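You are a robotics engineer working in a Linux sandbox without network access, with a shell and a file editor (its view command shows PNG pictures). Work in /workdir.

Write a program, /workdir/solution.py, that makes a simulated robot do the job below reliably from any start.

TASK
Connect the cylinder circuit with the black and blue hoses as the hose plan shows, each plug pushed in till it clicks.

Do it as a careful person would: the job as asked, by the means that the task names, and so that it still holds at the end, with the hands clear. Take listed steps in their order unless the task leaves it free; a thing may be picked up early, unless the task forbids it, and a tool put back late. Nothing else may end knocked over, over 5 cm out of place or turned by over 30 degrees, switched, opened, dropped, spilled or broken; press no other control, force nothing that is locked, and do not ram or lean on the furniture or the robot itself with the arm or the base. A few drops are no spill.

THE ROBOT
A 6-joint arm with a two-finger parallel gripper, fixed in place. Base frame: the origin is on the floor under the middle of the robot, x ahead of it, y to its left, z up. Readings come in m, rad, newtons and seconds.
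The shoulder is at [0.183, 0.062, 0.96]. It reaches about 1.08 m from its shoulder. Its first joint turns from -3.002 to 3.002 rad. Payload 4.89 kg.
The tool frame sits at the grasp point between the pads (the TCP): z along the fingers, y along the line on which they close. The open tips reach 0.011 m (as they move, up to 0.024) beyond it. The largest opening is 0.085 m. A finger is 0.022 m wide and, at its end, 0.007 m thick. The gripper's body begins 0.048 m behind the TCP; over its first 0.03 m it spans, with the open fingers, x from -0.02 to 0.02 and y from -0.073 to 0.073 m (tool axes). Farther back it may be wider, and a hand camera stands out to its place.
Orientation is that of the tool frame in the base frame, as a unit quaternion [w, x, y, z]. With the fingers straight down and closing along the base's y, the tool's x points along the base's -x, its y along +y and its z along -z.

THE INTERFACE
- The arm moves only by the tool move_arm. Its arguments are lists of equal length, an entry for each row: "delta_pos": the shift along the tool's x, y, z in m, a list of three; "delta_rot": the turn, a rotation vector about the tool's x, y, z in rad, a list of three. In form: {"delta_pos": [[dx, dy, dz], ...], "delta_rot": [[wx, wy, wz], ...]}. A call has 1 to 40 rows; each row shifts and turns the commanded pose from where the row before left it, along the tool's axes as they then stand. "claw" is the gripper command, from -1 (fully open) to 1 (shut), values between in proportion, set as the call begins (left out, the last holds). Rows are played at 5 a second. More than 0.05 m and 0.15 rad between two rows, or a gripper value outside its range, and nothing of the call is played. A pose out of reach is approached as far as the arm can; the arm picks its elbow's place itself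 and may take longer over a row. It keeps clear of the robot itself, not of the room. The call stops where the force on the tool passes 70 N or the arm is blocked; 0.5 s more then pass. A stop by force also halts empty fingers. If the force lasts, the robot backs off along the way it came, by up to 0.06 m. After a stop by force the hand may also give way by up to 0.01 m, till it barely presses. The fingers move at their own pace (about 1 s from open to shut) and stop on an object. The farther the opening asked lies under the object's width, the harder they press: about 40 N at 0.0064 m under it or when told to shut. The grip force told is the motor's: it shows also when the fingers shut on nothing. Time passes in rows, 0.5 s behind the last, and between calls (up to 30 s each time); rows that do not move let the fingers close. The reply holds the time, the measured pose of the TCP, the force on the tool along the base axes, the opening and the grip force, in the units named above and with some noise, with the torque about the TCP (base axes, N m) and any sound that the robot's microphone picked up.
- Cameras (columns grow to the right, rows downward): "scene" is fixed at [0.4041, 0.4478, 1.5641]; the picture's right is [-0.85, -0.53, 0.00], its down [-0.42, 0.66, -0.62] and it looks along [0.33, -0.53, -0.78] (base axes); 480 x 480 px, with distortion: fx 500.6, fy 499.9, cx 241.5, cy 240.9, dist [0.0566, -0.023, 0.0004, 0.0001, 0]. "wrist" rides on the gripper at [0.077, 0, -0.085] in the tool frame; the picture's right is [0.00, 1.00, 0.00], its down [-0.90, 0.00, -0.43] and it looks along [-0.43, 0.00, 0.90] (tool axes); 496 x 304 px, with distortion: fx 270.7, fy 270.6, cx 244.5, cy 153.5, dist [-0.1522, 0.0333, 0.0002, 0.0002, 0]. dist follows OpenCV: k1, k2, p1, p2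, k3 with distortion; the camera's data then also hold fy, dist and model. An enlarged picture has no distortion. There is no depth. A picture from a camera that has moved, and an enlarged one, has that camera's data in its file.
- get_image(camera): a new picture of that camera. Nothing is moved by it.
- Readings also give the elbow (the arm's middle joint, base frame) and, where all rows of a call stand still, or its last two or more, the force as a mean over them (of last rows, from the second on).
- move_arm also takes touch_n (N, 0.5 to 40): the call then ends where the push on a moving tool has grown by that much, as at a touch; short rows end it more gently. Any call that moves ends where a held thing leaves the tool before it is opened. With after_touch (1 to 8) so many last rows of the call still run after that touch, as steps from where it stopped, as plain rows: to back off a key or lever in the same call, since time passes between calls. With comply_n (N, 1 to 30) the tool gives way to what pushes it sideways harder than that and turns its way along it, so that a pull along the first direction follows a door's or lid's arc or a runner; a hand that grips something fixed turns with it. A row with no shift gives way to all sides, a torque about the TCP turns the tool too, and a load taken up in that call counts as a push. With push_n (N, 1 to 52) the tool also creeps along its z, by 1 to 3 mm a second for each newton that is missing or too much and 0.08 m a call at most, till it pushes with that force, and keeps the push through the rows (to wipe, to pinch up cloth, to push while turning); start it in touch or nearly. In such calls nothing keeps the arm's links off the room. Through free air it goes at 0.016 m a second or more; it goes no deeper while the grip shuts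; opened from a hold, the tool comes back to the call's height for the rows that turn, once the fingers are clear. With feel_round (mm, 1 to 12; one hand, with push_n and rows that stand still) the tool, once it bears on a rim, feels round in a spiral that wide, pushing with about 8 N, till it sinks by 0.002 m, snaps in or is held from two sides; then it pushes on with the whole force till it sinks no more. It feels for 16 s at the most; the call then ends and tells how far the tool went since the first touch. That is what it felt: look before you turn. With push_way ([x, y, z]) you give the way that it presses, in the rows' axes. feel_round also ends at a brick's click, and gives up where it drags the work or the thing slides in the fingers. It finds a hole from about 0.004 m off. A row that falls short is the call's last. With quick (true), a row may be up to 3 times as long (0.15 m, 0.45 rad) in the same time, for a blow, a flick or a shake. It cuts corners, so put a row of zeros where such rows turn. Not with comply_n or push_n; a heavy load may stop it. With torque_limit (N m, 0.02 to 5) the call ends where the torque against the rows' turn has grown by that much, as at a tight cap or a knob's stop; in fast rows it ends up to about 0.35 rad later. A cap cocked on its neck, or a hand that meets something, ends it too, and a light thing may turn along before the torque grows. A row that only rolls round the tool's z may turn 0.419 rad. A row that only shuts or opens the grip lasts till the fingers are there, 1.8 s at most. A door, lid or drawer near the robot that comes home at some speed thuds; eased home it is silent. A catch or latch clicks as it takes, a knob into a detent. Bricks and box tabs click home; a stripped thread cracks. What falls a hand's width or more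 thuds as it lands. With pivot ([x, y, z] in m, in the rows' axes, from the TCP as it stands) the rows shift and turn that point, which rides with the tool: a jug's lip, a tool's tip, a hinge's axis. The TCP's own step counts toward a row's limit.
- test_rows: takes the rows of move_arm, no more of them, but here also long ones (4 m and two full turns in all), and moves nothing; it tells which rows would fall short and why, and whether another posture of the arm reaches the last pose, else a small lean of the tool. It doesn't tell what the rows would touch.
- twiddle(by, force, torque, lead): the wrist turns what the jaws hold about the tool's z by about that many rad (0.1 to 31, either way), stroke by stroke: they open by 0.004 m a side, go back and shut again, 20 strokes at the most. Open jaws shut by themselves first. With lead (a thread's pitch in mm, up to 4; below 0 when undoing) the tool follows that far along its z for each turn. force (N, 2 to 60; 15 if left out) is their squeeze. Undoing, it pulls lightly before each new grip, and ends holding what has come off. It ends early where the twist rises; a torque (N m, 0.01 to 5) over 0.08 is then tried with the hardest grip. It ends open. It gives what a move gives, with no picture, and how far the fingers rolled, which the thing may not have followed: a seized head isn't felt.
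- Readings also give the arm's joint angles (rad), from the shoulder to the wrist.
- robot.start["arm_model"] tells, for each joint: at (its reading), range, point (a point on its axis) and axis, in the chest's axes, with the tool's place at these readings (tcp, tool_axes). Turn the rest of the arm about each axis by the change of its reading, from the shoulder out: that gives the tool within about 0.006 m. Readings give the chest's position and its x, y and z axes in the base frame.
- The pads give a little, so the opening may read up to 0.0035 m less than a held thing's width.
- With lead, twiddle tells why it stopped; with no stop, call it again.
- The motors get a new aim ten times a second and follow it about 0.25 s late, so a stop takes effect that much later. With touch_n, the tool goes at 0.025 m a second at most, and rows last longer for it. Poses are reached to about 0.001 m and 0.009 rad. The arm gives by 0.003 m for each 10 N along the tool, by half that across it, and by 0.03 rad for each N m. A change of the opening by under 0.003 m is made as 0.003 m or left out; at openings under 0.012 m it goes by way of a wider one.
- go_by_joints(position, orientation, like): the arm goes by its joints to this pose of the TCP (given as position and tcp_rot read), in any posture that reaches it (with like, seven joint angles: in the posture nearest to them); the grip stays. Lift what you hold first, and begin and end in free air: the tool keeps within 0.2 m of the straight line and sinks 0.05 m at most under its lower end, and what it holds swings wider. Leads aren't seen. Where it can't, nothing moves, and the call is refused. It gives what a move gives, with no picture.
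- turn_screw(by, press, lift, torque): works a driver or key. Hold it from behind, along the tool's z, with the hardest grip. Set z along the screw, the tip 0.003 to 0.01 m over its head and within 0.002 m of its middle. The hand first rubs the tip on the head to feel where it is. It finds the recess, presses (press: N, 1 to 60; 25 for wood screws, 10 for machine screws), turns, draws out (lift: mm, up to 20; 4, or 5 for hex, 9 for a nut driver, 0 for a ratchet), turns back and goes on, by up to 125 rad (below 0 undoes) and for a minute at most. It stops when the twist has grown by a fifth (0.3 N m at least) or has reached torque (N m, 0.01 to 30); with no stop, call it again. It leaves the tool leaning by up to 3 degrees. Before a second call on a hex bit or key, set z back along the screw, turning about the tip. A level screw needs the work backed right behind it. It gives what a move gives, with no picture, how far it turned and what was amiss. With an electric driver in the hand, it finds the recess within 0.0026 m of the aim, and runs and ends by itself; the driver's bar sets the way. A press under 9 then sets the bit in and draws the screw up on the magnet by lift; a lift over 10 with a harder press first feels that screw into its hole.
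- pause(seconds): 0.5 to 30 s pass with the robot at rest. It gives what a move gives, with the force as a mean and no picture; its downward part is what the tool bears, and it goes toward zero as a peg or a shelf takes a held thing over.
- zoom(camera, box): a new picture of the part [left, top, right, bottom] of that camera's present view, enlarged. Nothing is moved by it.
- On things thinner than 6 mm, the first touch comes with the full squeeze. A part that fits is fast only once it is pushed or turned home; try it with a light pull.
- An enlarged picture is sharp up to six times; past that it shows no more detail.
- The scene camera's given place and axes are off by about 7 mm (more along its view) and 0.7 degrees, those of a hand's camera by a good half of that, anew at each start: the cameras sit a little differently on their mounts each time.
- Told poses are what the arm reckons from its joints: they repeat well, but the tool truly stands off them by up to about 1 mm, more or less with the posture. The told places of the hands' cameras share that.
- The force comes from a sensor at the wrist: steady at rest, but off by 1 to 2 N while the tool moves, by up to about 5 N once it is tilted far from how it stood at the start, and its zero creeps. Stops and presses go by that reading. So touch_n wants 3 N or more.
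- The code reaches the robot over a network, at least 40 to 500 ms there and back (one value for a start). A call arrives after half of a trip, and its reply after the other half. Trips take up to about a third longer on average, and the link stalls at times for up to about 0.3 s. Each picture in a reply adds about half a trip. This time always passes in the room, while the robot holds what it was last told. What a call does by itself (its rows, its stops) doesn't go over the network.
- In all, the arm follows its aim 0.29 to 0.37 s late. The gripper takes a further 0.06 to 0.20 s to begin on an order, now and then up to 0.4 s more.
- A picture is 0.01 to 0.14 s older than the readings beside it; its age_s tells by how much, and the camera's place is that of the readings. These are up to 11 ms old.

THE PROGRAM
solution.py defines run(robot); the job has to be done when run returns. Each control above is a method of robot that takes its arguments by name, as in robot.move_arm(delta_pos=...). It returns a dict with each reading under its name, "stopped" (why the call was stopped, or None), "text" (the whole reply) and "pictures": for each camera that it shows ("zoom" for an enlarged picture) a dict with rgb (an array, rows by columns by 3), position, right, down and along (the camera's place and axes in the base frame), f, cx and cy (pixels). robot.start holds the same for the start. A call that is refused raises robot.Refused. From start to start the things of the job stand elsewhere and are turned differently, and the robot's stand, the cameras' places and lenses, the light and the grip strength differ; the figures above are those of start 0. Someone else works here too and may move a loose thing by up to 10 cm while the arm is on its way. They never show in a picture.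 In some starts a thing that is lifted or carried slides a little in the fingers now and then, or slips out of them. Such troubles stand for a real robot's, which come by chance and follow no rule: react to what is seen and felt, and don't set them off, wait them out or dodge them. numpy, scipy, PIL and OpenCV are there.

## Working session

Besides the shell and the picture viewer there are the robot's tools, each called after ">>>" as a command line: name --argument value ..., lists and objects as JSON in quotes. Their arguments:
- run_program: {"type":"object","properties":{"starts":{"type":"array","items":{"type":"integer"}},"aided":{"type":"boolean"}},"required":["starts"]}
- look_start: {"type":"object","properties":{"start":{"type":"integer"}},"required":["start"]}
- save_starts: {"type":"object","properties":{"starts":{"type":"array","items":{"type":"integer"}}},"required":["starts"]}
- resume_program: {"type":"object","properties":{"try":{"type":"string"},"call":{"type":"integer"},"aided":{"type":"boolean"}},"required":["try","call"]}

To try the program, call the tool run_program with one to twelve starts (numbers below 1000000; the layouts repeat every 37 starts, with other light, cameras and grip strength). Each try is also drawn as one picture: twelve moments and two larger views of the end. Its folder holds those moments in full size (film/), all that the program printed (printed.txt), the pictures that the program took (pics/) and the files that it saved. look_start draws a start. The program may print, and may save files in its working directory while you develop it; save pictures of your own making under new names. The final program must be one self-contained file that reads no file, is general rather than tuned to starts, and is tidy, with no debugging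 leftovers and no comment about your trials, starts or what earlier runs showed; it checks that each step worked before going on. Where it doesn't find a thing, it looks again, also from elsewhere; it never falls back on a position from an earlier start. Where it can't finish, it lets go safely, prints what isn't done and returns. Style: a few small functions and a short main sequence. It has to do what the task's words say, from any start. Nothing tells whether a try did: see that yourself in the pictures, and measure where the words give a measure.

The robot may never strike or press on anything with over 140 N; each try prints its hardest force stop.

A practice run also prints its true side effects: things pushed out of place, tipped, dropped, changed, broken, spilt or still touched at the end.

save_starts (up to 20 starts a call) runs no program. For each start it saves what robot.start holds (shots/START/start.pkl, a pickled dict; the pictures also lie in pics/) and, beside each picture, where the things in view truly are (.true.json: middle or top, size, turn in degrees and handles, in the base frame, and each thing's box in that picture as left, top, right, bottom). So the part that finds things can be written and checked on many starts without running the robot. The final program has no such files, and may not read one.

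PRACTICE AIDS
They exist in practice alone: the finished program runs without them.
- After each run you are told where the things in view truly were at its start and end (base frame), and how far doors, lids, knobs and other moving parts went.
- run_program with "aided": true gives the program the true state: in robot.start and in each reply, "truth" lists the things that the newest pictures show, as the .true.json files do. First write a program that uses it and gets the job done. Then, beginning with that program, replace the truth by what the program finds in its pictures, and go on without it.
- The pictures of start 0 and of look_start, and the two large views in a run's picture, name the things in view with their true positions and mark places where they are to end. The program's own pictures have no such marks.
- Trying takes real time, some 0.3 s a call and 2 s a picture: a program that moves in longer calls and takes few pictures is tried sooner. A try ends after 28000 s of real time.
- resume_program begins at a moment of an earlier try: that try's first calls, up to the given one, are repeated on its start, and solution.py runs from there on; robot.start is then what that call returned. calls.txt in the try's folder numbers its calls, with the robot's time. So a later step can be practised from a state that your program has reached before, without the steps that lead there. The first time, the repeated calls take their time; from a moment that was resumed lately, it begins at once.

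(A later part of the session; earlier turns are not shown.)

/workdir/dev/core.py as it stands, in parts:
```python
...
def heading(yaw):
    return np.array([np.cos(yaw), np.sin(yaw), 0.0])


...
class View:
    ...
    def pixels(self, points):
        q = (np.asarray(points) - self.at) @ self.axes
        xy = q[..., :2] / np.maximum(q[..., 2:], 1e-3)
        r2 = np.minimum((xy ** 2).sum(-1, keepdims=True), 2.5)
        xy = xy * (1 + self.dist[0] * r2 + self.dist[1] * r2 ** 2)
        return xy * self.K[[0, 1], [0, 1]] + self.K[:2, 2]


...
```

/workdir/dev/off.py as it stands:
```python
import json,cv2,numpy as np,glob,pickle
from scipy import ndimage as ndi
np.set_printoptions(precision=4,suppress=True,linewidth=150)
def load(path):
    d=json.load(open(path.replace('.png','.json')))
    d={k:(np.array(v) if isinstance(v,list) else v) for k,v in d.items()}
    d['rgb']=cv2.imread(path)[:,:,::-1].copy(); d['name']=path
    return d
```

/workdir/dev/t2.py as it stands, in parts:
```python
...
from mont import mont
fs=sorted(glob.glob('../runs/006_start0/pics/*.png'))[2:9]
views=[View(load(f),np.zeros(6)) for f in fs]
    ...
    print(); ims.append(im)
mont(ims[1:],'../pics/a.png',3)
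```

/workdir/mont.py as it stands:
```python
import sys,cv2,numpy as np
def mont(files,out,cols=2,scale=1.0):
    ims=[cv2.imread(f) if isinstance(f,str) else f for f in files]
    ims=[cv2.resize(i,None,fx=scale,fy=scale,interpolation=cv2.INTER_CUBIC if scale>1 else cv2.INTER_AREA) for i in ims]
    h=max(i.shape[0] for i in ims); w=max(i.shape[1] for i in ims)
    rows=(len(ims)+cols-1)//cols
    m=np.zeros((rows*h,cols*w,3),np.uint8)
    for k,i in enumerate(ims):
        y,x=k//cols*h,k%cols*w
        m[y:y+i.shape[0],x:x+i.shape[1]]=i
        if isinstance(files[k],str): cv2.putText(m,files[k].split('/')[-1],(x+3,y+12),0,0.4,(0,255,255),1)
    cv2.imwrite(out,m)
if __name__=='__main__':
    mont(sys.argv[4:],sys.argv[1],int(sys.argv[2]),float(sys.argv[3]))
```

>>> run_program --starts '[28,32,5,9,26,31,25,17]' --aided true

```text
start 28: the program ran to its end; ended at 15 s after 18 calls; force stops 0; side effects: none; picture: runs/009_start28/film.png
truly, at the start (base frame, m): black hose middle [0.899, -0.061, 0.743]; black hose plug middle [0.892, 0.068, 0.746], turned -179.0 degrees; black hose plug middle [0.906, -0.191, 0.746], turned -179.0 degrees; black hose middle [0.857, -0.355, 0.743]; black hose plug middle [0.852, -0.225, 0.746], turned -180.0 degrees; black hose plug middle [0.863, -0.484, 0.746], turned -180.0 degrees; blue hose middle [0.753, -0.285, 0.743]; blue hose plug middle [0.778, -0.082, 0.746], turned 168.0 degrees; blue hose plug middle [0.727, -0.488, 0.746], turned 168.0 degrees; blue hose middle [0.665, -0.114, 0.743]; blue hose plug middle [0.634, 0.088, 0.746], turned -177.0 degrees; blue hose plug middle [0.696, -0.317, 0.746], turned -177.0 degrees; blue hose middle [0.649, -0.278, 0.743]; blue hose plug middle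 [0.636, -0.073, 0.746], turned 179.0 degrees; blue hose plug middle [0.661, -0.482, 0.746], turned 178.0 degrees; coil spring middle [0.683, 0.26, 0.748], turned 50.0 degrees
truly, at the end (base frame, m): black hose middle [0.899, -0.061, 0.743]; black hose plug middle [0.892, 0.068, 0.746], turned -179.0 degrees; black hose plug middle [0.906, -0.191, 0.746], turned -179.0 degrees; black hose middle [0.857, -0.355, 0.743]; black hose plug middle [0.852, -0.225, 0.746], turned -180.0 degrees; black hose plug middle [0.863, -0.484, 0.746], turned -180.0 degrees; blue hose middle [0.753, -0.285, 0.743]; blue hose plug middle [0.778, -0.082, 0.746], turned 168.0 degrees; blue hose plug middle [0.727, -0.488, 0.746], turned 168.0 degrees; blue hose middle [0.665, -0.114, 0.743]; blue hose plug middle [0.634, 0.088, 0.746], turned -177.0 degrees; blue hose plug middle [0.696, -0.317, 0.746], turned -177.0 degrees; blue hose middle [0.649, -0.278, 0.743]; blue hose plug middle [0.636, -0.073, 0.746], turned 179.0 degrees; blue hose plug middle [0.661, -0.482, 0.746], turned 178.0 degrees
[ 0.9192  0.0598  0.7785 -0.0013] [-0.0032  0.003   0.0083  0.0002 -0.0019 -0.0018]

start 32: the program ran to its end; ended at 16 s after 18 calls; force stops 0; side effects: none; picture: runs/009_start32/film.png
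truly, at the start (base frame, m): black hose middle [0.805, -0.163, 0.743]; black hose plug middle [0.772, -0.038, 0.746], turned -161.0 degrees; black hose plug middle [0.814, -0.291, 0.746], turned 175.0 degrees; black hose middle [0.87, -0.322, 0.743]; black hose plug middle [0.854, -0.194, 0.746], turned -174.0 degrees; black hose plug middle [0.889, -0.45, 0.746], turned -171.0 degrees; blue hose middle [0.886, -0.138, 0.743]; blue hose plug middle [0.848, 0.063, 0.746], turned 179.0 degrees; blue hose plug middle [0.923, -0.338, 0.746], turned -180.0 degrees; blue hose middle [0.727, -0.286, 0.743]; blue hose plug middle [0.724, -0.082, 0.746], turned 170.0 degrees; blue hose plug middle [0.753, -0.489, 0.746], turned -177.0 degrees; blue hose middle [0.679, -0.136, 0.743]; blue hose plug middle [0.717, 0.065, 0.746], turned 163.0 degrees; blue hose plug middle [0.642, -0.337, 0.746], turned 163.0 degrees
truly, at the end (base frame, m): black hose middle [0.805, -0.163, 0.743]; black hose plug middle [0.772, -0.038, 0.746], turned -161.0 degrees; black hose plug middle [0.814, -0.291, 0.746], turned 175.0 degrees; black hose middle [0.87, -0.322, 0.743]; black hose plug middle [0.854, -0.194, 0.746], turned -174.0 degrees; black hose plug middle [0.889, -0.45, 0.746], turned -171.0 degrees; blue hose middle [0.886, -0.138, 0.743]; blue hose plug middle [0.848, 0.063, 0.746], turned 179.0 degrees; blue hose plug middle [0.923, -0.338, 0.746], turned -180.0 degrees; blue hose middle [0.727, -0.286, 0.743]; blue hose plug middle [0.724, -0.082, 0.746], turned 170.0 degrees; blue hose plug middle [0.753, -0.489, 0.746], turned -177.0 degrees; blue hose middle [0.679, -0.136, 0.743]; blue hose plug middle [0.717, 0.065, 0.746], turned 163.0 degrees; blue hose plug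 middle [0.642, -0.337, 0.746], turned 163.0 degrees
[ 0.9193  0.0592  0.7789 -0.0018] [-0.0017 -0.0062  0.0022  0.0014  0.0012 -0.0001]

start 5: the program ran to its end; ended at 17 s after 18 calls; force stops 0; side effects: none; picture: runs/009_start5/film.png
truly, at the start (base frame, m): black hose middle [0.869, -0.137, 0.743]; black hose plug middle [0.892, -0.009, 0.746], turned 160.0 degrees; black hose plug middle [0.846, -0.265, 0.746], turned 159.0 degrees; black hose middle [0.878, -0.266, 0.743]; black hose plug middle [0.907, -0.14, 0.746], turned 164.0 degrees; black hose plug middle [0.861, -0.394, 0.746], turned 175.0 degrees; blue hose middle [0.844, -0.122, 0.743]; blue hose plug middle [0.859, 0.082, 0.746], turned 171.0 degrees; blue hose plug middle [0.829, -0.326, 0.746], turned 171.0 degrees; blue hose middle [0.688, -0.108, 0.743]; blue hose plug middle [0.674, 0.096, 0.746], turned 178.0 degrees; blue hose plug middle [0.701, -0.312, 0.746], turned 178.0 degrees; blue hose middle [0.662, -0.189, 0.743]; blue hose plug middle [0.641, 0.015, 0.746], turned -179.0 degrees; blue hose plug middle [0.683, -0.393, 0.746], turned -179.0 degrees
truly, at the end (base frame, m): black hose middle [0.869, -0.137, 0.743]; black hose plug middle [0.892, -0.009, 0.746], turned 160.0 degrees; black hose plug middle [0.846, -0.265, 0.746], turned 159.0 degrees; black hose middle [0.878, -0.266, 0.743]; black hose plug middle [0.907, -0.14, 0.746], turned 164.0 degrees; black hose plug middle [0.861, -0.394, 0.746], turned 175.0 degrees; blue hose middle [0.844, -0.122, 0.743]; blue hose plug middle [0.859, 0.082, 0.746], turned 171.0 degrees; blue hose plug middle [0.829, -0.326, 0.746], turned 171.0 degrees; blue hose middle [0.688, -0.108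, 0.743]; blue hose plug middle [0.674, 0.096, 0.746], turned 178.0 degrees; blue hose plug middle [0.701, -0.312, 0.746], turned 178.0 degrees; blue hose middle [0.662, -0.189, 0.743]; blue hose plug middle [0.641, 0.015, 0.746], turned -179.0 degrees; blue hose plug middle [0.683, -0.393, 0.746], turned -179.0 degrees
[0.9179 0.0608 0.7771 0.0022] [ 0.      0.0006  0.0001 -0.0029 -0.0001 -0.0049]

start 9: the program ran to its end; ended at 16 s after 18 calls; force stops 0; side effects: none; picture: runs/009_start9/film.png
truly, at the start (base frame, m): black hose middle [0.702, -0.001, 0.743]; black hose plug middle [0.67, 0.125, 0.746], turned -168.0 degrees; black hose plug middle [0.734, -0.127, 0.746], turned -168.0 degrees; black hose middle [0.643, -0.225, 0.743]; black hose plug middle [0.65, -0.096, 0.746], turned 175.0 degrees; black hose plug middle [0.636, -0.355, 0.746], turned 175.0 degrees; blue hose middle [0.567, -0.243, 0.743]; blue hose plug middle [0.602, -0.041, 0.746], turned 165.0 degrees; blue hose plug middle [0.532, -0.444, 0.746], turned 165.0 degrees; blue hose middle [0.549, -0.037, 0.743]; blue hose plug middle [0.564, 0.168, 0.746], turned 170.0 degrees; blue hose plug middle [0.533, -0.241, 0.746], turned 170.0 degrees; blue hose middle [0.482, -0.156, 0.743]; blue hose plug middle [0.479, 0.048, 0.746], turned 176.0 degrees; blue hose plug middle [0.484, -0.361, 0.746], turned 176.0 degrees; coil spring middle [0.533, 0.23, 0.748], turned 120.0 degrees
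truly, at the end (base frame, m): black hose middle [0.702, -0.001, 0.743]; black hose plug middle [0.67, 0.125, 0.746], turned -168.0 degrees; black hose plug middle [0.734, -0.127, 0.746], turned -168.0 degrees; black hose middle [0.643, -0.225, 0.743]; black hose plug middle [0.65, -0.096, 0.746], turned 175.0 degrees; black hose plug middle [0.636, -0.355, 0.746], turned 175.0 degrees; blue hose middle [0.567, -0.243, 0.743]; blue hose plug middle [0.602, -0.041, 0.746], turned 165.0 degrees; blue hose plug middle [0.532, -0.444, 0.746], turned 165.0 degrees; blue hose middle [0.549, -0.037, 0.743]; blue hose plug middle [0.564, 0.168, 0.746], turned 170.0 degrees; blue hose plug middle [0.533, -0.241, 0.746], turned 170.0 degrees; blue hose middle [0.482, -0.156, 0.743]; blue hose plug middle [0.479, 0.048, 0.746], turned 176.0 degrees; blue hose plug middle [0.484, -0.361, 0.746], turned 176.0 degrees
[ 0.7691  0.11    0.7788 -0.0007] [ 0.0006 -0.0059  0.0023 -0.0009 -0.0011 -0.0027]

start 26: the program ran to its end; ended at 15 s after 18 calls; force stops 0; side effects: none; picture: runs/009_start26/film.png
truly, at the start (base frame, m): black hose middle [0.707, 0.043, 0.743]; black hose plug middle [0.693, 0.172, 0.746], turned -176.0 degrees; black hose plug middle [0.71, -0.085, 0.746], turned 173.0 degrees; black hose middle [0.698, -0.016, 0.744]; black hose plug middle [0.743, 0.105, 0.746], turned -105.0 degrees; black hose plug middle [0.648, -0.135, 0.746], turned 159.0 degrees; blue hose middle [0.568, -0.178, 0.743]; blue hose plug middle [0.636, 0.015, 0.746], turned 167.0 degrees; blue hose plug middle [0.496, -0.369, 0.746], turned 172.0 degrees; blue hose middle [0.517, -0.196, 0.744]; blue hose plug middle [0.527, 0.004, 0.746],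 turned 162.0 degrees; blue hose plug middle [0.568, -0.39, 0.746], turned -136.0 degrees; blue hose middle [0.608, -0.118, 0.744]; blue hose plug middle [0.621, 0.08, 0.746], turned 151.0 degrees; blue hose plug middle [0.62, -0.321, 0.746], turned 171.0 degrees
truly, at the end (base frame, m): black hose middle [0.707, 0.043, 0.743]; black hose plug middle [0.693, 0.172, 0.746], turned -176.0 degrees; black hose plug middle [0.71, -0.085, 0.746], turned 173.0 degrees; black hose middle [0.698, -0.016, 0.744]; black hose plug middle [0.743, 0.105, 0.746], turned -105.0 degrees; black hose plug middle [0.648, -0.135, 0.746], turned 159.0 degrees; blue hose middle [0.568, -0.178, 0.743]; blue hose plug middle [0.636, 0.015, 0.746], turned 167.0 degrees; blue hose plug middle [0.496, -0.369, 0.746], turned 172.0 degrees; blue hose middle [0.517, -0.196, 0.744]; blue hose plug middle [0.527, 0.004, 0.746], turned 162.0 degrees; blue hose plug middle [0.568, -0.39, 0.746], turned -136.0 degrees; blue hose middle [0.608, -0.118, 0.744]; blue hose plug middle [0.621, 0.08, 0.746], turned 151.0 degrees; blue hose plug middle [0.62, -0.321, 0.746], turned 171.0 degrees
[0.7695 0.16   0.7775 0.0007] [-0.0052 -0.0002  0.0037 -0.0009 -0.     -0.0043]

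start 31: the program ran to its end; ended at 17 s after 18 calls; force stops 0; side effects: none; picture: runs/009_start31/film.png
truly, at the start (base frame, m): black hose middle [0.856, -0.01, 0.744]; black hose plug middle [0.841, 0.118, 0.746], turned 170.0 degrees; black hose plug middle [0.864, -0.139, 0.747], turned -100.0 degrees; black hose middle [0.847, -0.08, 0.744]; black hose plug middle [0.896, 0.038, 0.746], turned 153.0 degrees; black hose plug middle [0.778, -0.19, 0.747], turned -126.0 degrees; blue hose middle [0.781, -0.093, 0.743]; blue hose plug middle [0.749, 0.108, 0.747], turned -92.0 degrees; blue hose plug middle [0.809, -0.295, 0.746], turned 180.0 degrees; blue hose middle [0.749, -0.003, 0.743]; blue hose plug middle [0.769, 0.199, 0.746], turned -174.0 degrees; blue hose plug middle [0.724, -0.205, 0.746], turned 174.0 degrees; blue hose middle [0.766, -0.212, 0.743]; blue hose plug middle [0.788, -0.009, 0.747], turned -101.0 degrees; blue hose plug middle [0.76, -0.416, 0.746], turned 175.0 degrees
truly, at the end (base frame, m): black hose middle [0.856, -0.01, 0.744]; black hose plug middle [0.841, 0.118, 0.746], turned 170.0 degrees; black hose plug middle [0.864, -0.139, 0.747], turned -100.0 degrees; black hose middle [0.847, -0.08, 0.744]; black hose plug middle [0.896, 0.038, 0.746], turned 153.0 degrees; black hose plug middle [0.778, -0.19, 0.747], turned -126.0 degrees; blue hose middle [0.781, -0.093, 0.743]; blue hose plug middle [0.749, 0.108, 0.747], turned -92.0 degrees; blue hose plug middle [0.809, -0.295, 0.746], turned 180.0 degrees; blue hose middle [0.749, -0.003, 0.743]; blue hose plug middle [0.769, 0.199, 0.746], turned -174.0 degrees; blue hose plug middle [0.724, -0.205, 0.746], turned 174.0 degrees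; blue hose middle [0.766, -0.212, 0.743]; blue hose plug middle [0.788, -0.009, 0.747], turned -101.0 degrees; blue hose plug middle [0.76, -0.416, 0.746], turned 175.0 degrees
[ 0.9187  0.1601  0.7774 -0.0003] [-0.0003 -0.0029  0.002  -0.0041  0.002  -0.002 ]

start 25: the program ran to its end; ended at 15 s after 18 calls; force stops 0; side effects: none; picture: runs/009_start25/film.png
truly, at the start (base frame, m): black hose middle [0.852, -0.159, 0.743]; black hose plug middle [0.828, -0.031, 0.746], turned -172.0 degrees; black hose plug middle [0.876, -0.286, 0.746], turned -172.0 degrees; black hose middle [0.776, -0.22, 0.743]; black hose plug middle [0.759, -0.091, 0.746], turned -178.0 degrees; black hose plug middle [0.807, -0.345, 0.746], turned -163.0 degrees; blue hose middle [0.752, -0.239, 0.743]; blue hose plug middle [0.739, -0.034, 0.746], turned 175.0 degrees; blue hose plug middle [0.772, -0.443, 0.746], turned -180.0 degrees; blue hose middle [0.675, -0.133, 0.743]; blue hose plug middle [0.63, 0.067, 0.746], turned -170.0 degrees; blue hose plug middle [0.721, -0.333, 0.746], turned -169.0 degrees; blue hose middle [0.697, -0.36, 0.743]; blue hose plug middle [0.705, -0.157, 0.747], turned -103.0 degrees; blue hose plug middle [0.714, -0.563, 0.746], turned -180.0 degrees; coil spring middle [0.683, 0.21, 0.748], turned 50.0 degrees
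truly, at the end (base frame, m): black hose middle [0.852, -0.159, 0.743]; black hose plug middle [0.828, -0.031, 0.746], turned -172.0 degrees; black hose plug middle [0.876, -0.286, 0.746], turned -172.0 degrees; black hose middle [0.776, -0.22, 0.743]; black hose plug middle [0.759, -0.091, 0.746], turned -178.0 degrees; black hose plug middle [0.807, -0.345, 0.746], turned -163.0 degrees; blue hose middle [0.752, -0.239, 0.743]; blue hose plug middle [0.739, -0.034, 0.746], turned 175.0 degrees; blue hose plug middle [0.772, -0.443, 0.746], turned -180.0 degrees; blue hose middle [0.675, -0.133, 0.743]; blue hose plug middle [0.63, 0.067, 0.746], turned -170.0 degrees; blue hose plug middle [0.721, -0.333, 0.746], turned -169.0 degrees; blue hose middle [0.697, -0.36, 0.743]; blue hose plug middle [0.705, -0.157, 0.747], turned -103.0 degrees; blue hose plug middle [0.714, -0.563, 0.746], turned -180.0 degrees
[ 0.9193  0.0096  0.7787 -0.0013] [ 0.0017  0.0033  0.0001  0.0005  0.0023 -0.01  ]

start 17: the program ran to its end; ended at 16 s after 18 calls; force stops 0; side effects: none; picture: runs/009_start17/film.png
truly, at the start (base frame, m): black hose middle [0.84, 0.067, 0.743]; black hose plug middle [0.796, 0.189, 0.746], turned -163.0 degrees; black hose plug middle [0.883, -0.055, 0.746], turned 177.0 degrees; black hose middle [0.83, -0.057, 0.744]; black hose plug middle [0.809, 0.071, 0.746], turned -174.0 degrees; black hose plug middle [0.854, -0.185, 0.747], turned -79.0 degrees; blue hose middle [0.841, -0.143, 0.743]; blue hose plug middle [0.879, 0.059, 0.747], turned -102.0 degrees; blue hose plug middle [0.804, -0.344, 0.746], turned 169.0 degrees; blue hose middle [0.72, -0.126, 0.743]; blue hose plug middle [0.715, 0.079,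 0.746], turned -176.0 degrees; blue hose plug middle [0.724, -0.33, 0.746], turned -176.0 degrees; blue hose middle [0.706, -0.02, 0.743]; blue hose plug middle [0.709, 0.185, 0.746], turned 174.0 degrees; blue hose plug middle [0.694, -0.224, 0.746], turned 168.0 degrees
truly, at the end (base frame, m): black hose middle [0.84, 0.067, 0.743]; black hose plug middle [0.796, 0.189, 0.746], turned -163.0 degrees; black hose plug middle [0.883, -0.055, 0.746], turned 177.0 degrees; black hose middle [0.83, -0.057, 0.744]; black hose plug middle [0.809, 0.071, 0.746], turned -174.0 degrees; black hose plug middle [0.854, -0.185, 0.747], turned -79.0 degrees; blue hose middle [0.841, -0.143, 0.743]; blue hose plug middle [0.879, 0.059, 0.747], turned -102.0 degrees; blue hose plug middle [0.804, -0.344, 0.746], turned 169.0 degrees; blue hose middle [0.72, -0.126, 0.743]; blue hose plug middle [0.715, 0.079, 0.746], turned -176.0 degrees; blue hose plug middle [0.724, -0.33, 0.746], turned -176.0 degrees; blue hose middle [0.706, -0.02, 0.743]; blue hose plug middle [0.709, 0.185, 0.746], turned 174.0 degrees; blue hose plug middle [0.694, -0.224, 0.746], turned 168.0 degrees
[0.9187 0.1602 0.7768 0.0006] [ 0.0034  0.0094  0.0097 -0.0002  0.0008 -0.0063]
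```

```bash
cd /workdir; ls runs; grep -h -E "^(fit|rail)|stopp|short" runs/*/log.txt
```

```text
002_start1
004_start0
005_start0
006_start0
007_start0
008_start0
009_start17
009_start25
009_start26
009_start28
009_start31
009_start32
009_start5
009_start9
rail 9.67563124456479 [0.9132 0.1549 0.778  0.0196]
fit 18 [ 0.0034  0.0094  0.0097 -0.0002  0.0008 -0.0063  0.9187  0.1602  0.7768  0.0006] 0.4526465791068335 [0.0029 0.0011 0.002  0.0007 0.0012 0.0006 0.0005 0.0006 0.0008 0.0023]
rail 8.622546415387454 [ 0.9155  0.01    0.778  -0.0012]
fit 19 [ 0.0017  0.0033  0.0001  0.0005  0.0023 -0.01    0.9193  0.0096  0.7787 -0.0013] 0.4615774790514444 [0.0023 0.0011 0.0019 0.0007 0.001  0.0005 0.0005 0.0006 0.0007 0.0022]
rail 9.722394595175114 [0.7666 0.1607 0.778  0.0061]
fit 15 [-0.0052 -0.0002  0.0037 -0.0009 -0.     -0.0043  0.7695  0.16    0.7775  0.0007] 0.3099151521894231 [0.003  0.0015 0.0019 0.0008 0.0013 0.0006 0.0005 0.0006 0.0009 0.0023]
rail 9.970880336802882 [0.9188 0.0584 0.778  0.0136]
fit 18 [-0.0032  0.003   0.0083  0.0002 -0.0019 -0.0018  0.9192  0.0598  0.7785 -0.0013] 0.34125119098303375 [0.0027 0.0011 0.0018 0.0007 0.0011 0.0006 0.0005 0.0006 0.0008 0.0021]
rail 9.831208949033803 [0.913  0.165  0.778  0.0038]
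fit 16 [-0.0003 -0.0029  0.002  -0.0041  0.002  -0.002   0.9187  0.1601  0.7774 -0.0003] 0.3019982071055652 [0.0028 0.0014 0.0019 0.0008 0.0012 0.0006 0.0005 0.0006 0.0008 0.0023]
rail 9.962032162986212 [ 0.9169  0.062   0.778  -0.0004]
fit 18 [-0.0017 -0.0062  0.0022  0.0014  0.0012 -0.0001  0.9193  0.0592  0.7789 -0.0018] 0.3834471085104763 [0.0028 0.0012 0.0018 0.0007 0.0012 0.0006 0.0004 0.0006 0.0008 0.0021]
rail 9.790618935234228 [0.9157 0.0642 0.778  0.0026]
fit 14 [ 0.      0.0006  0.0001 -0.0029 -0.0001 -0.0049  0.9179  0.0608  0.7771  0.0022] 0.5027913827720972 [0.0025 0.0019 0.002  0.0008 0.0011 0.0005 0.0005 0.0006 0.0008 0.0023]
rail 9.996001703501728 [0.7708 0.113  0.778  0.004 ]
fit 19 [ 0.0006 -0.0059  0.0023 -0.0009 -0.0011 -0.0027  0.7691  0.11    0.7788 -0.0007] 0.2547501347744651 [0.0021 0.0011 0.0017 0.0006 0.0009 0.0005 0.0004 0.0005 0.0007 0.0021]
```

```bash
cd /workdir; cat > dev/t3.py <<'E'
from off import *
from core import *
import sys
sys.path.append('..')
from mont import mont
def ortho(views,origin,yaw,us,vs):
    pts=origin+us[None,:,None]*heading(yaw)+vs[:,None,None]*heading(yaw-np.pi/2)
    out=np.zeros(pts.shape[:2]+(3,),np.float32); wsum=np.zeros(pts.shape[:2],np.float32)
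    for v in views:
        px=v.pixels(pts).astype(np.float32); h,w=v.rgb.shape[:2]
        edge=np.minimum(np.minimum(px[...,0],w-1-px[...,0]),np.minimum(px[...,1],h-1-px[...,1])).clip(0,20)
        out+=cv2.remap(v.rgb,px,None,cv2.INTER_LINEAR)*edge[...,None]; wsum+=edge
    return out/np.maximum(wsum,1e-6)[...,None]
if __name__=='__main__':
  ims=[]
  for d in sorted(glob.glob('../runs/009_*')):
    D=pickle.load(open(d+'/data.pkl','rb')); rail=D['rail']
    vs=[View(load(f),D['mount']) for f in sorted(glob.glob(d+'/pics/*.png'))[-4:]]
    o=ortho(vs,np.r_[rail[:2],0.744],rail[3]-np.pi/2,np.arange(-0.12,0.72,0.001),np.arange(-0.06,0.40,0.001))
    ims.append(o.astype(np.uint8)[:,:,::-1].copy()); cv2.putText(ims[-1],d[-7:],(5,15),0,0.5,(0,255,255),1)
  mont(ims,'../pics/a.png',2)
E
cd dev; python3 t3.py
```

```text
(no output)
```

View /workdir/pics/a.png

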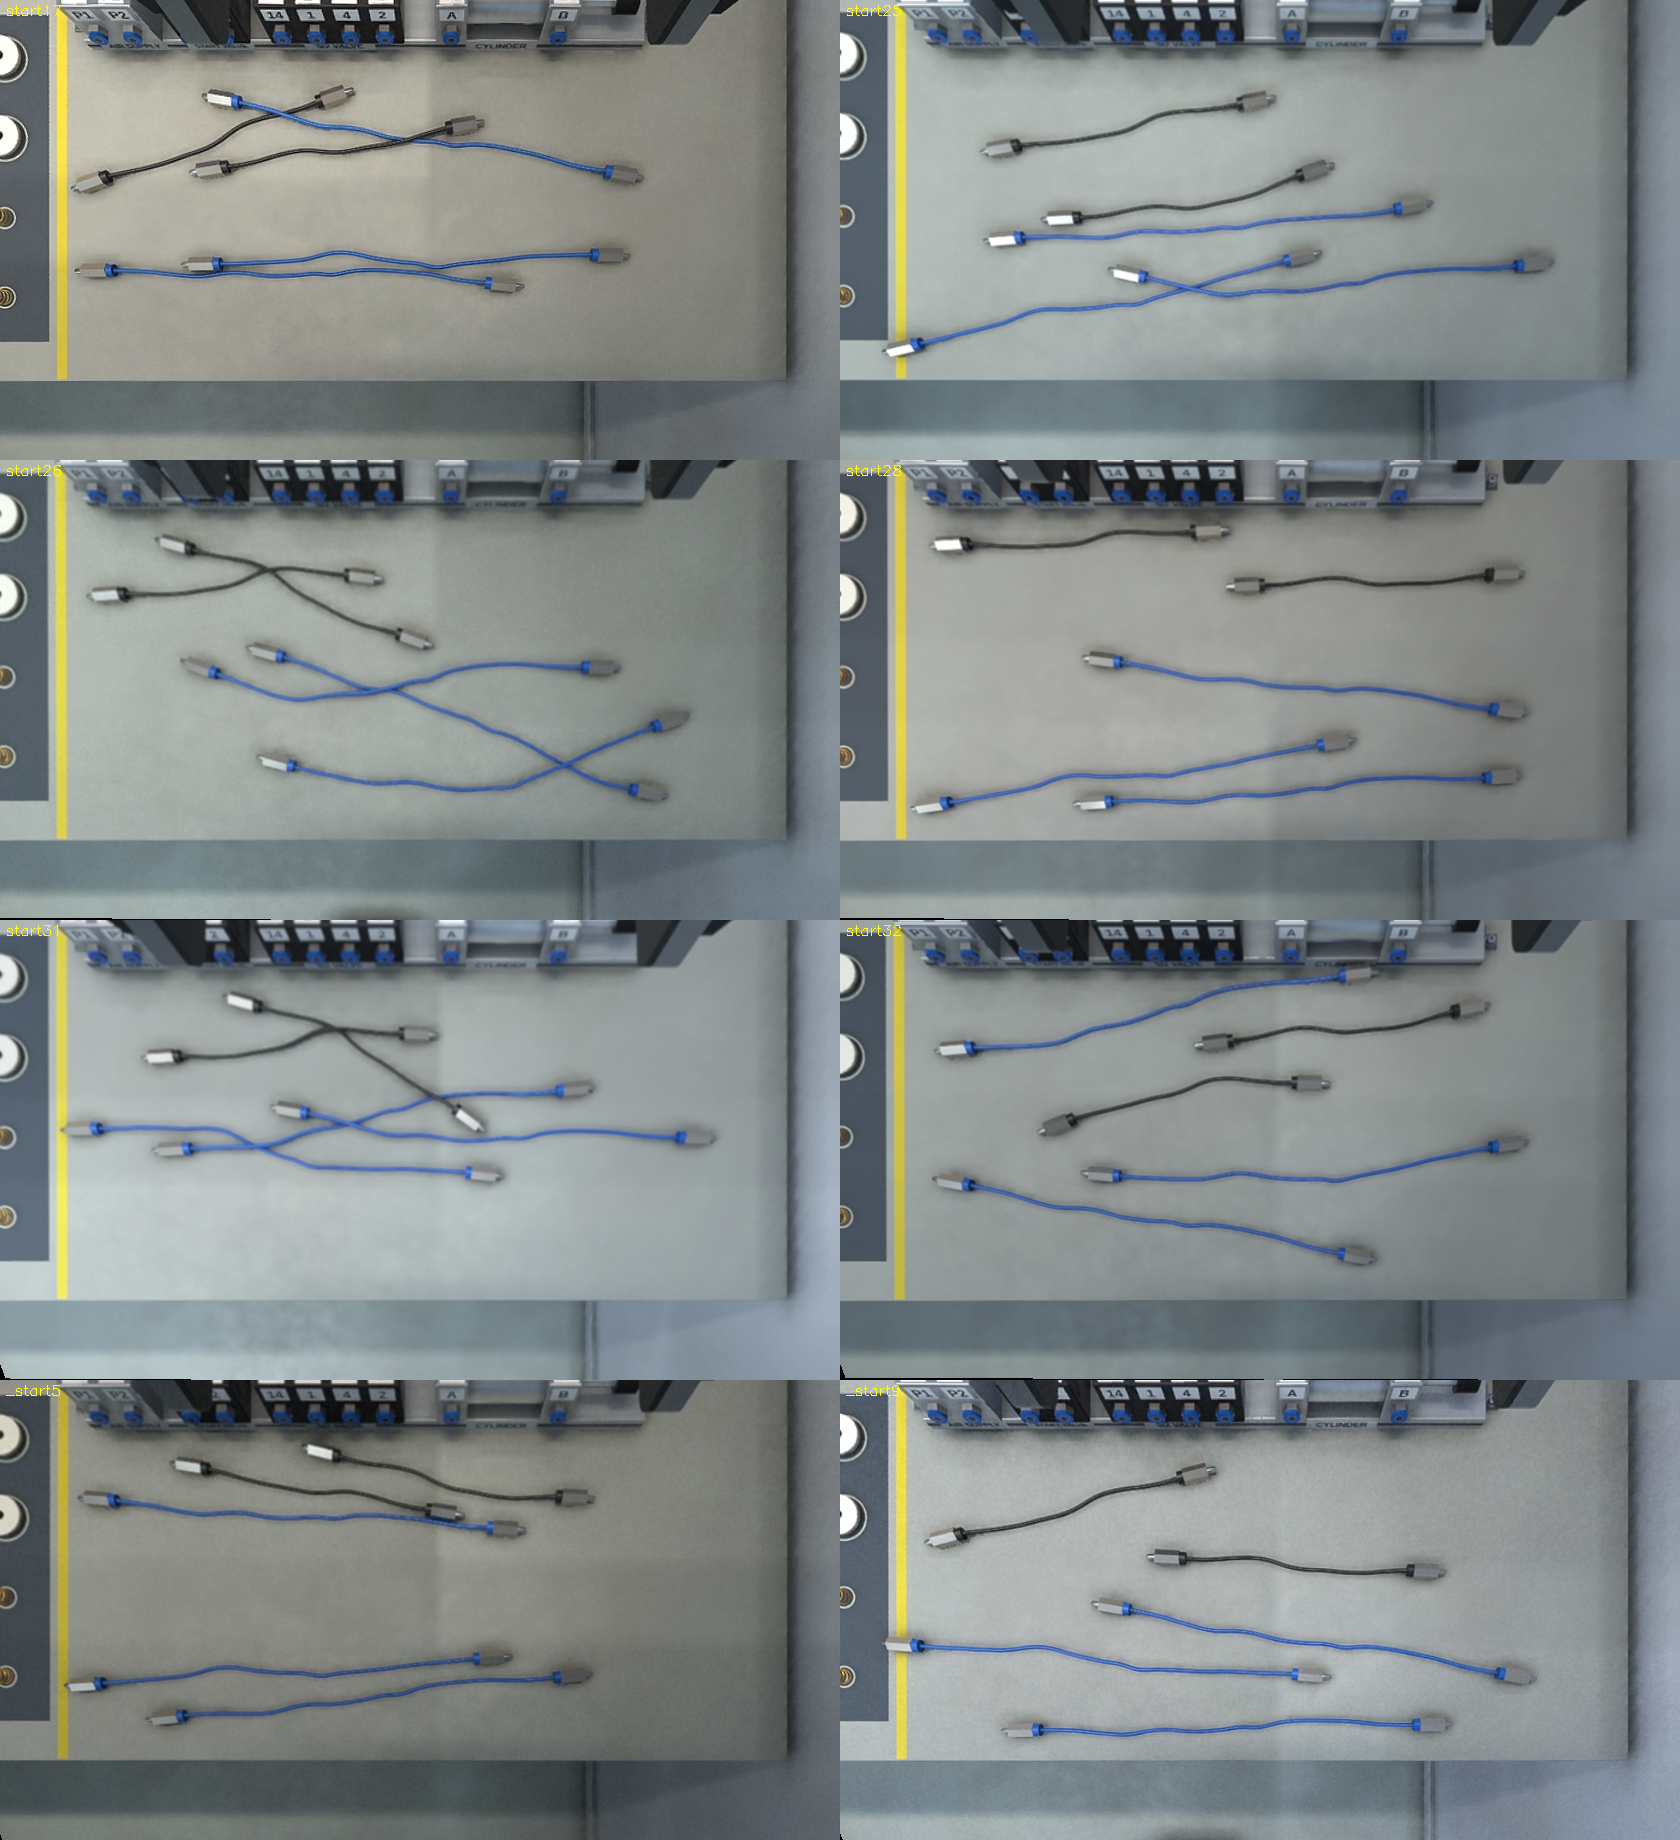

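```bash
cd /workdir/dev; cat > t4.py <<'E'
from t3 import *
m=np.array([0.0082,0.0088,-0.0005,0.0002,0.0011,0.005])
ims=[]
for f,c,yaw in (('005_start0/pics/014_wrist.png',[0.751,-0.045],89),('005_start0/pics/011_zoom.png',None,0),('006_start0/pics/004_zoom.png',[0.725,0.193],98),('004_start0/pics/009_zoom.png',[0.805,0.186],93),('004_start0/pics/016_zoom.png',[0.814,-0.207],-83),('005_start0/pics/031_wrist.png',[0.805,0.186],93),('004_start0/pics/011_wrist.png',[0.751,-0.045],89)):
    if c is None: continue
    v=View(load('../runs/'+f),m)
    o=ortho([v],np.r_[c,0.7465],np.radians(yaw),np.arange(-0.035,0.03,0.000125),np.arange(-0.015,0.015,0.000125)).astype(np.uint8)[:,:,::-1].copy()
    for u in range(-35,30,5): cv2.line(o,((u+35)*8,0),((u+35)*8,20 if u%10 else 35),(0,0,255) if u else (0,255,255),1)
    for w in range(-15,15,5): cv2.line(o,(0,(w+15)*8),(20,(w+15)*8),(0,0,255),1)
    ims.append(o)
mont(ims,'../pics/a.png',3)
ims=[]
for d in ['../runs/009_start31','../runs/009_start5','../runs/009_start17']:
    D=pickle.load(open(d+'/data.pkl','rb')); rail=D['rail']
    vs=[View(load(f),D['mount']) for f in sorted(glob.glob(d+'/pics/*.png'))[-4:]]
    o=ortho(vs,np.r_[rail[:2],0.744],rail[3]-np.pi/2,np.arange(-0.08,0.52,0.001),np.arange(-0.02,0.2,0.001))
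    bg=cv2.medianBlur(o.astype(np.uint8),41).astype(np.float32)
    r=(o+5)/(bg+5)
    lum=r.mean(2); warm=np.log(r[...,0]*0.75+r[...,2]*0.25)-np.log(r[...,1]); bl=np.log(r[...,2]/r[...,0])
    for a in (lum*128,128+warm*1200,128+bl*100): ims.append(cv2.cvtColor(a.clip(0,255).astype(np.uint8),cv2.COLOR_GRAY2BGR))
mont(ims,'../pics/b.png',3)
E
python3 t4.py
```

```text
(no output)
```

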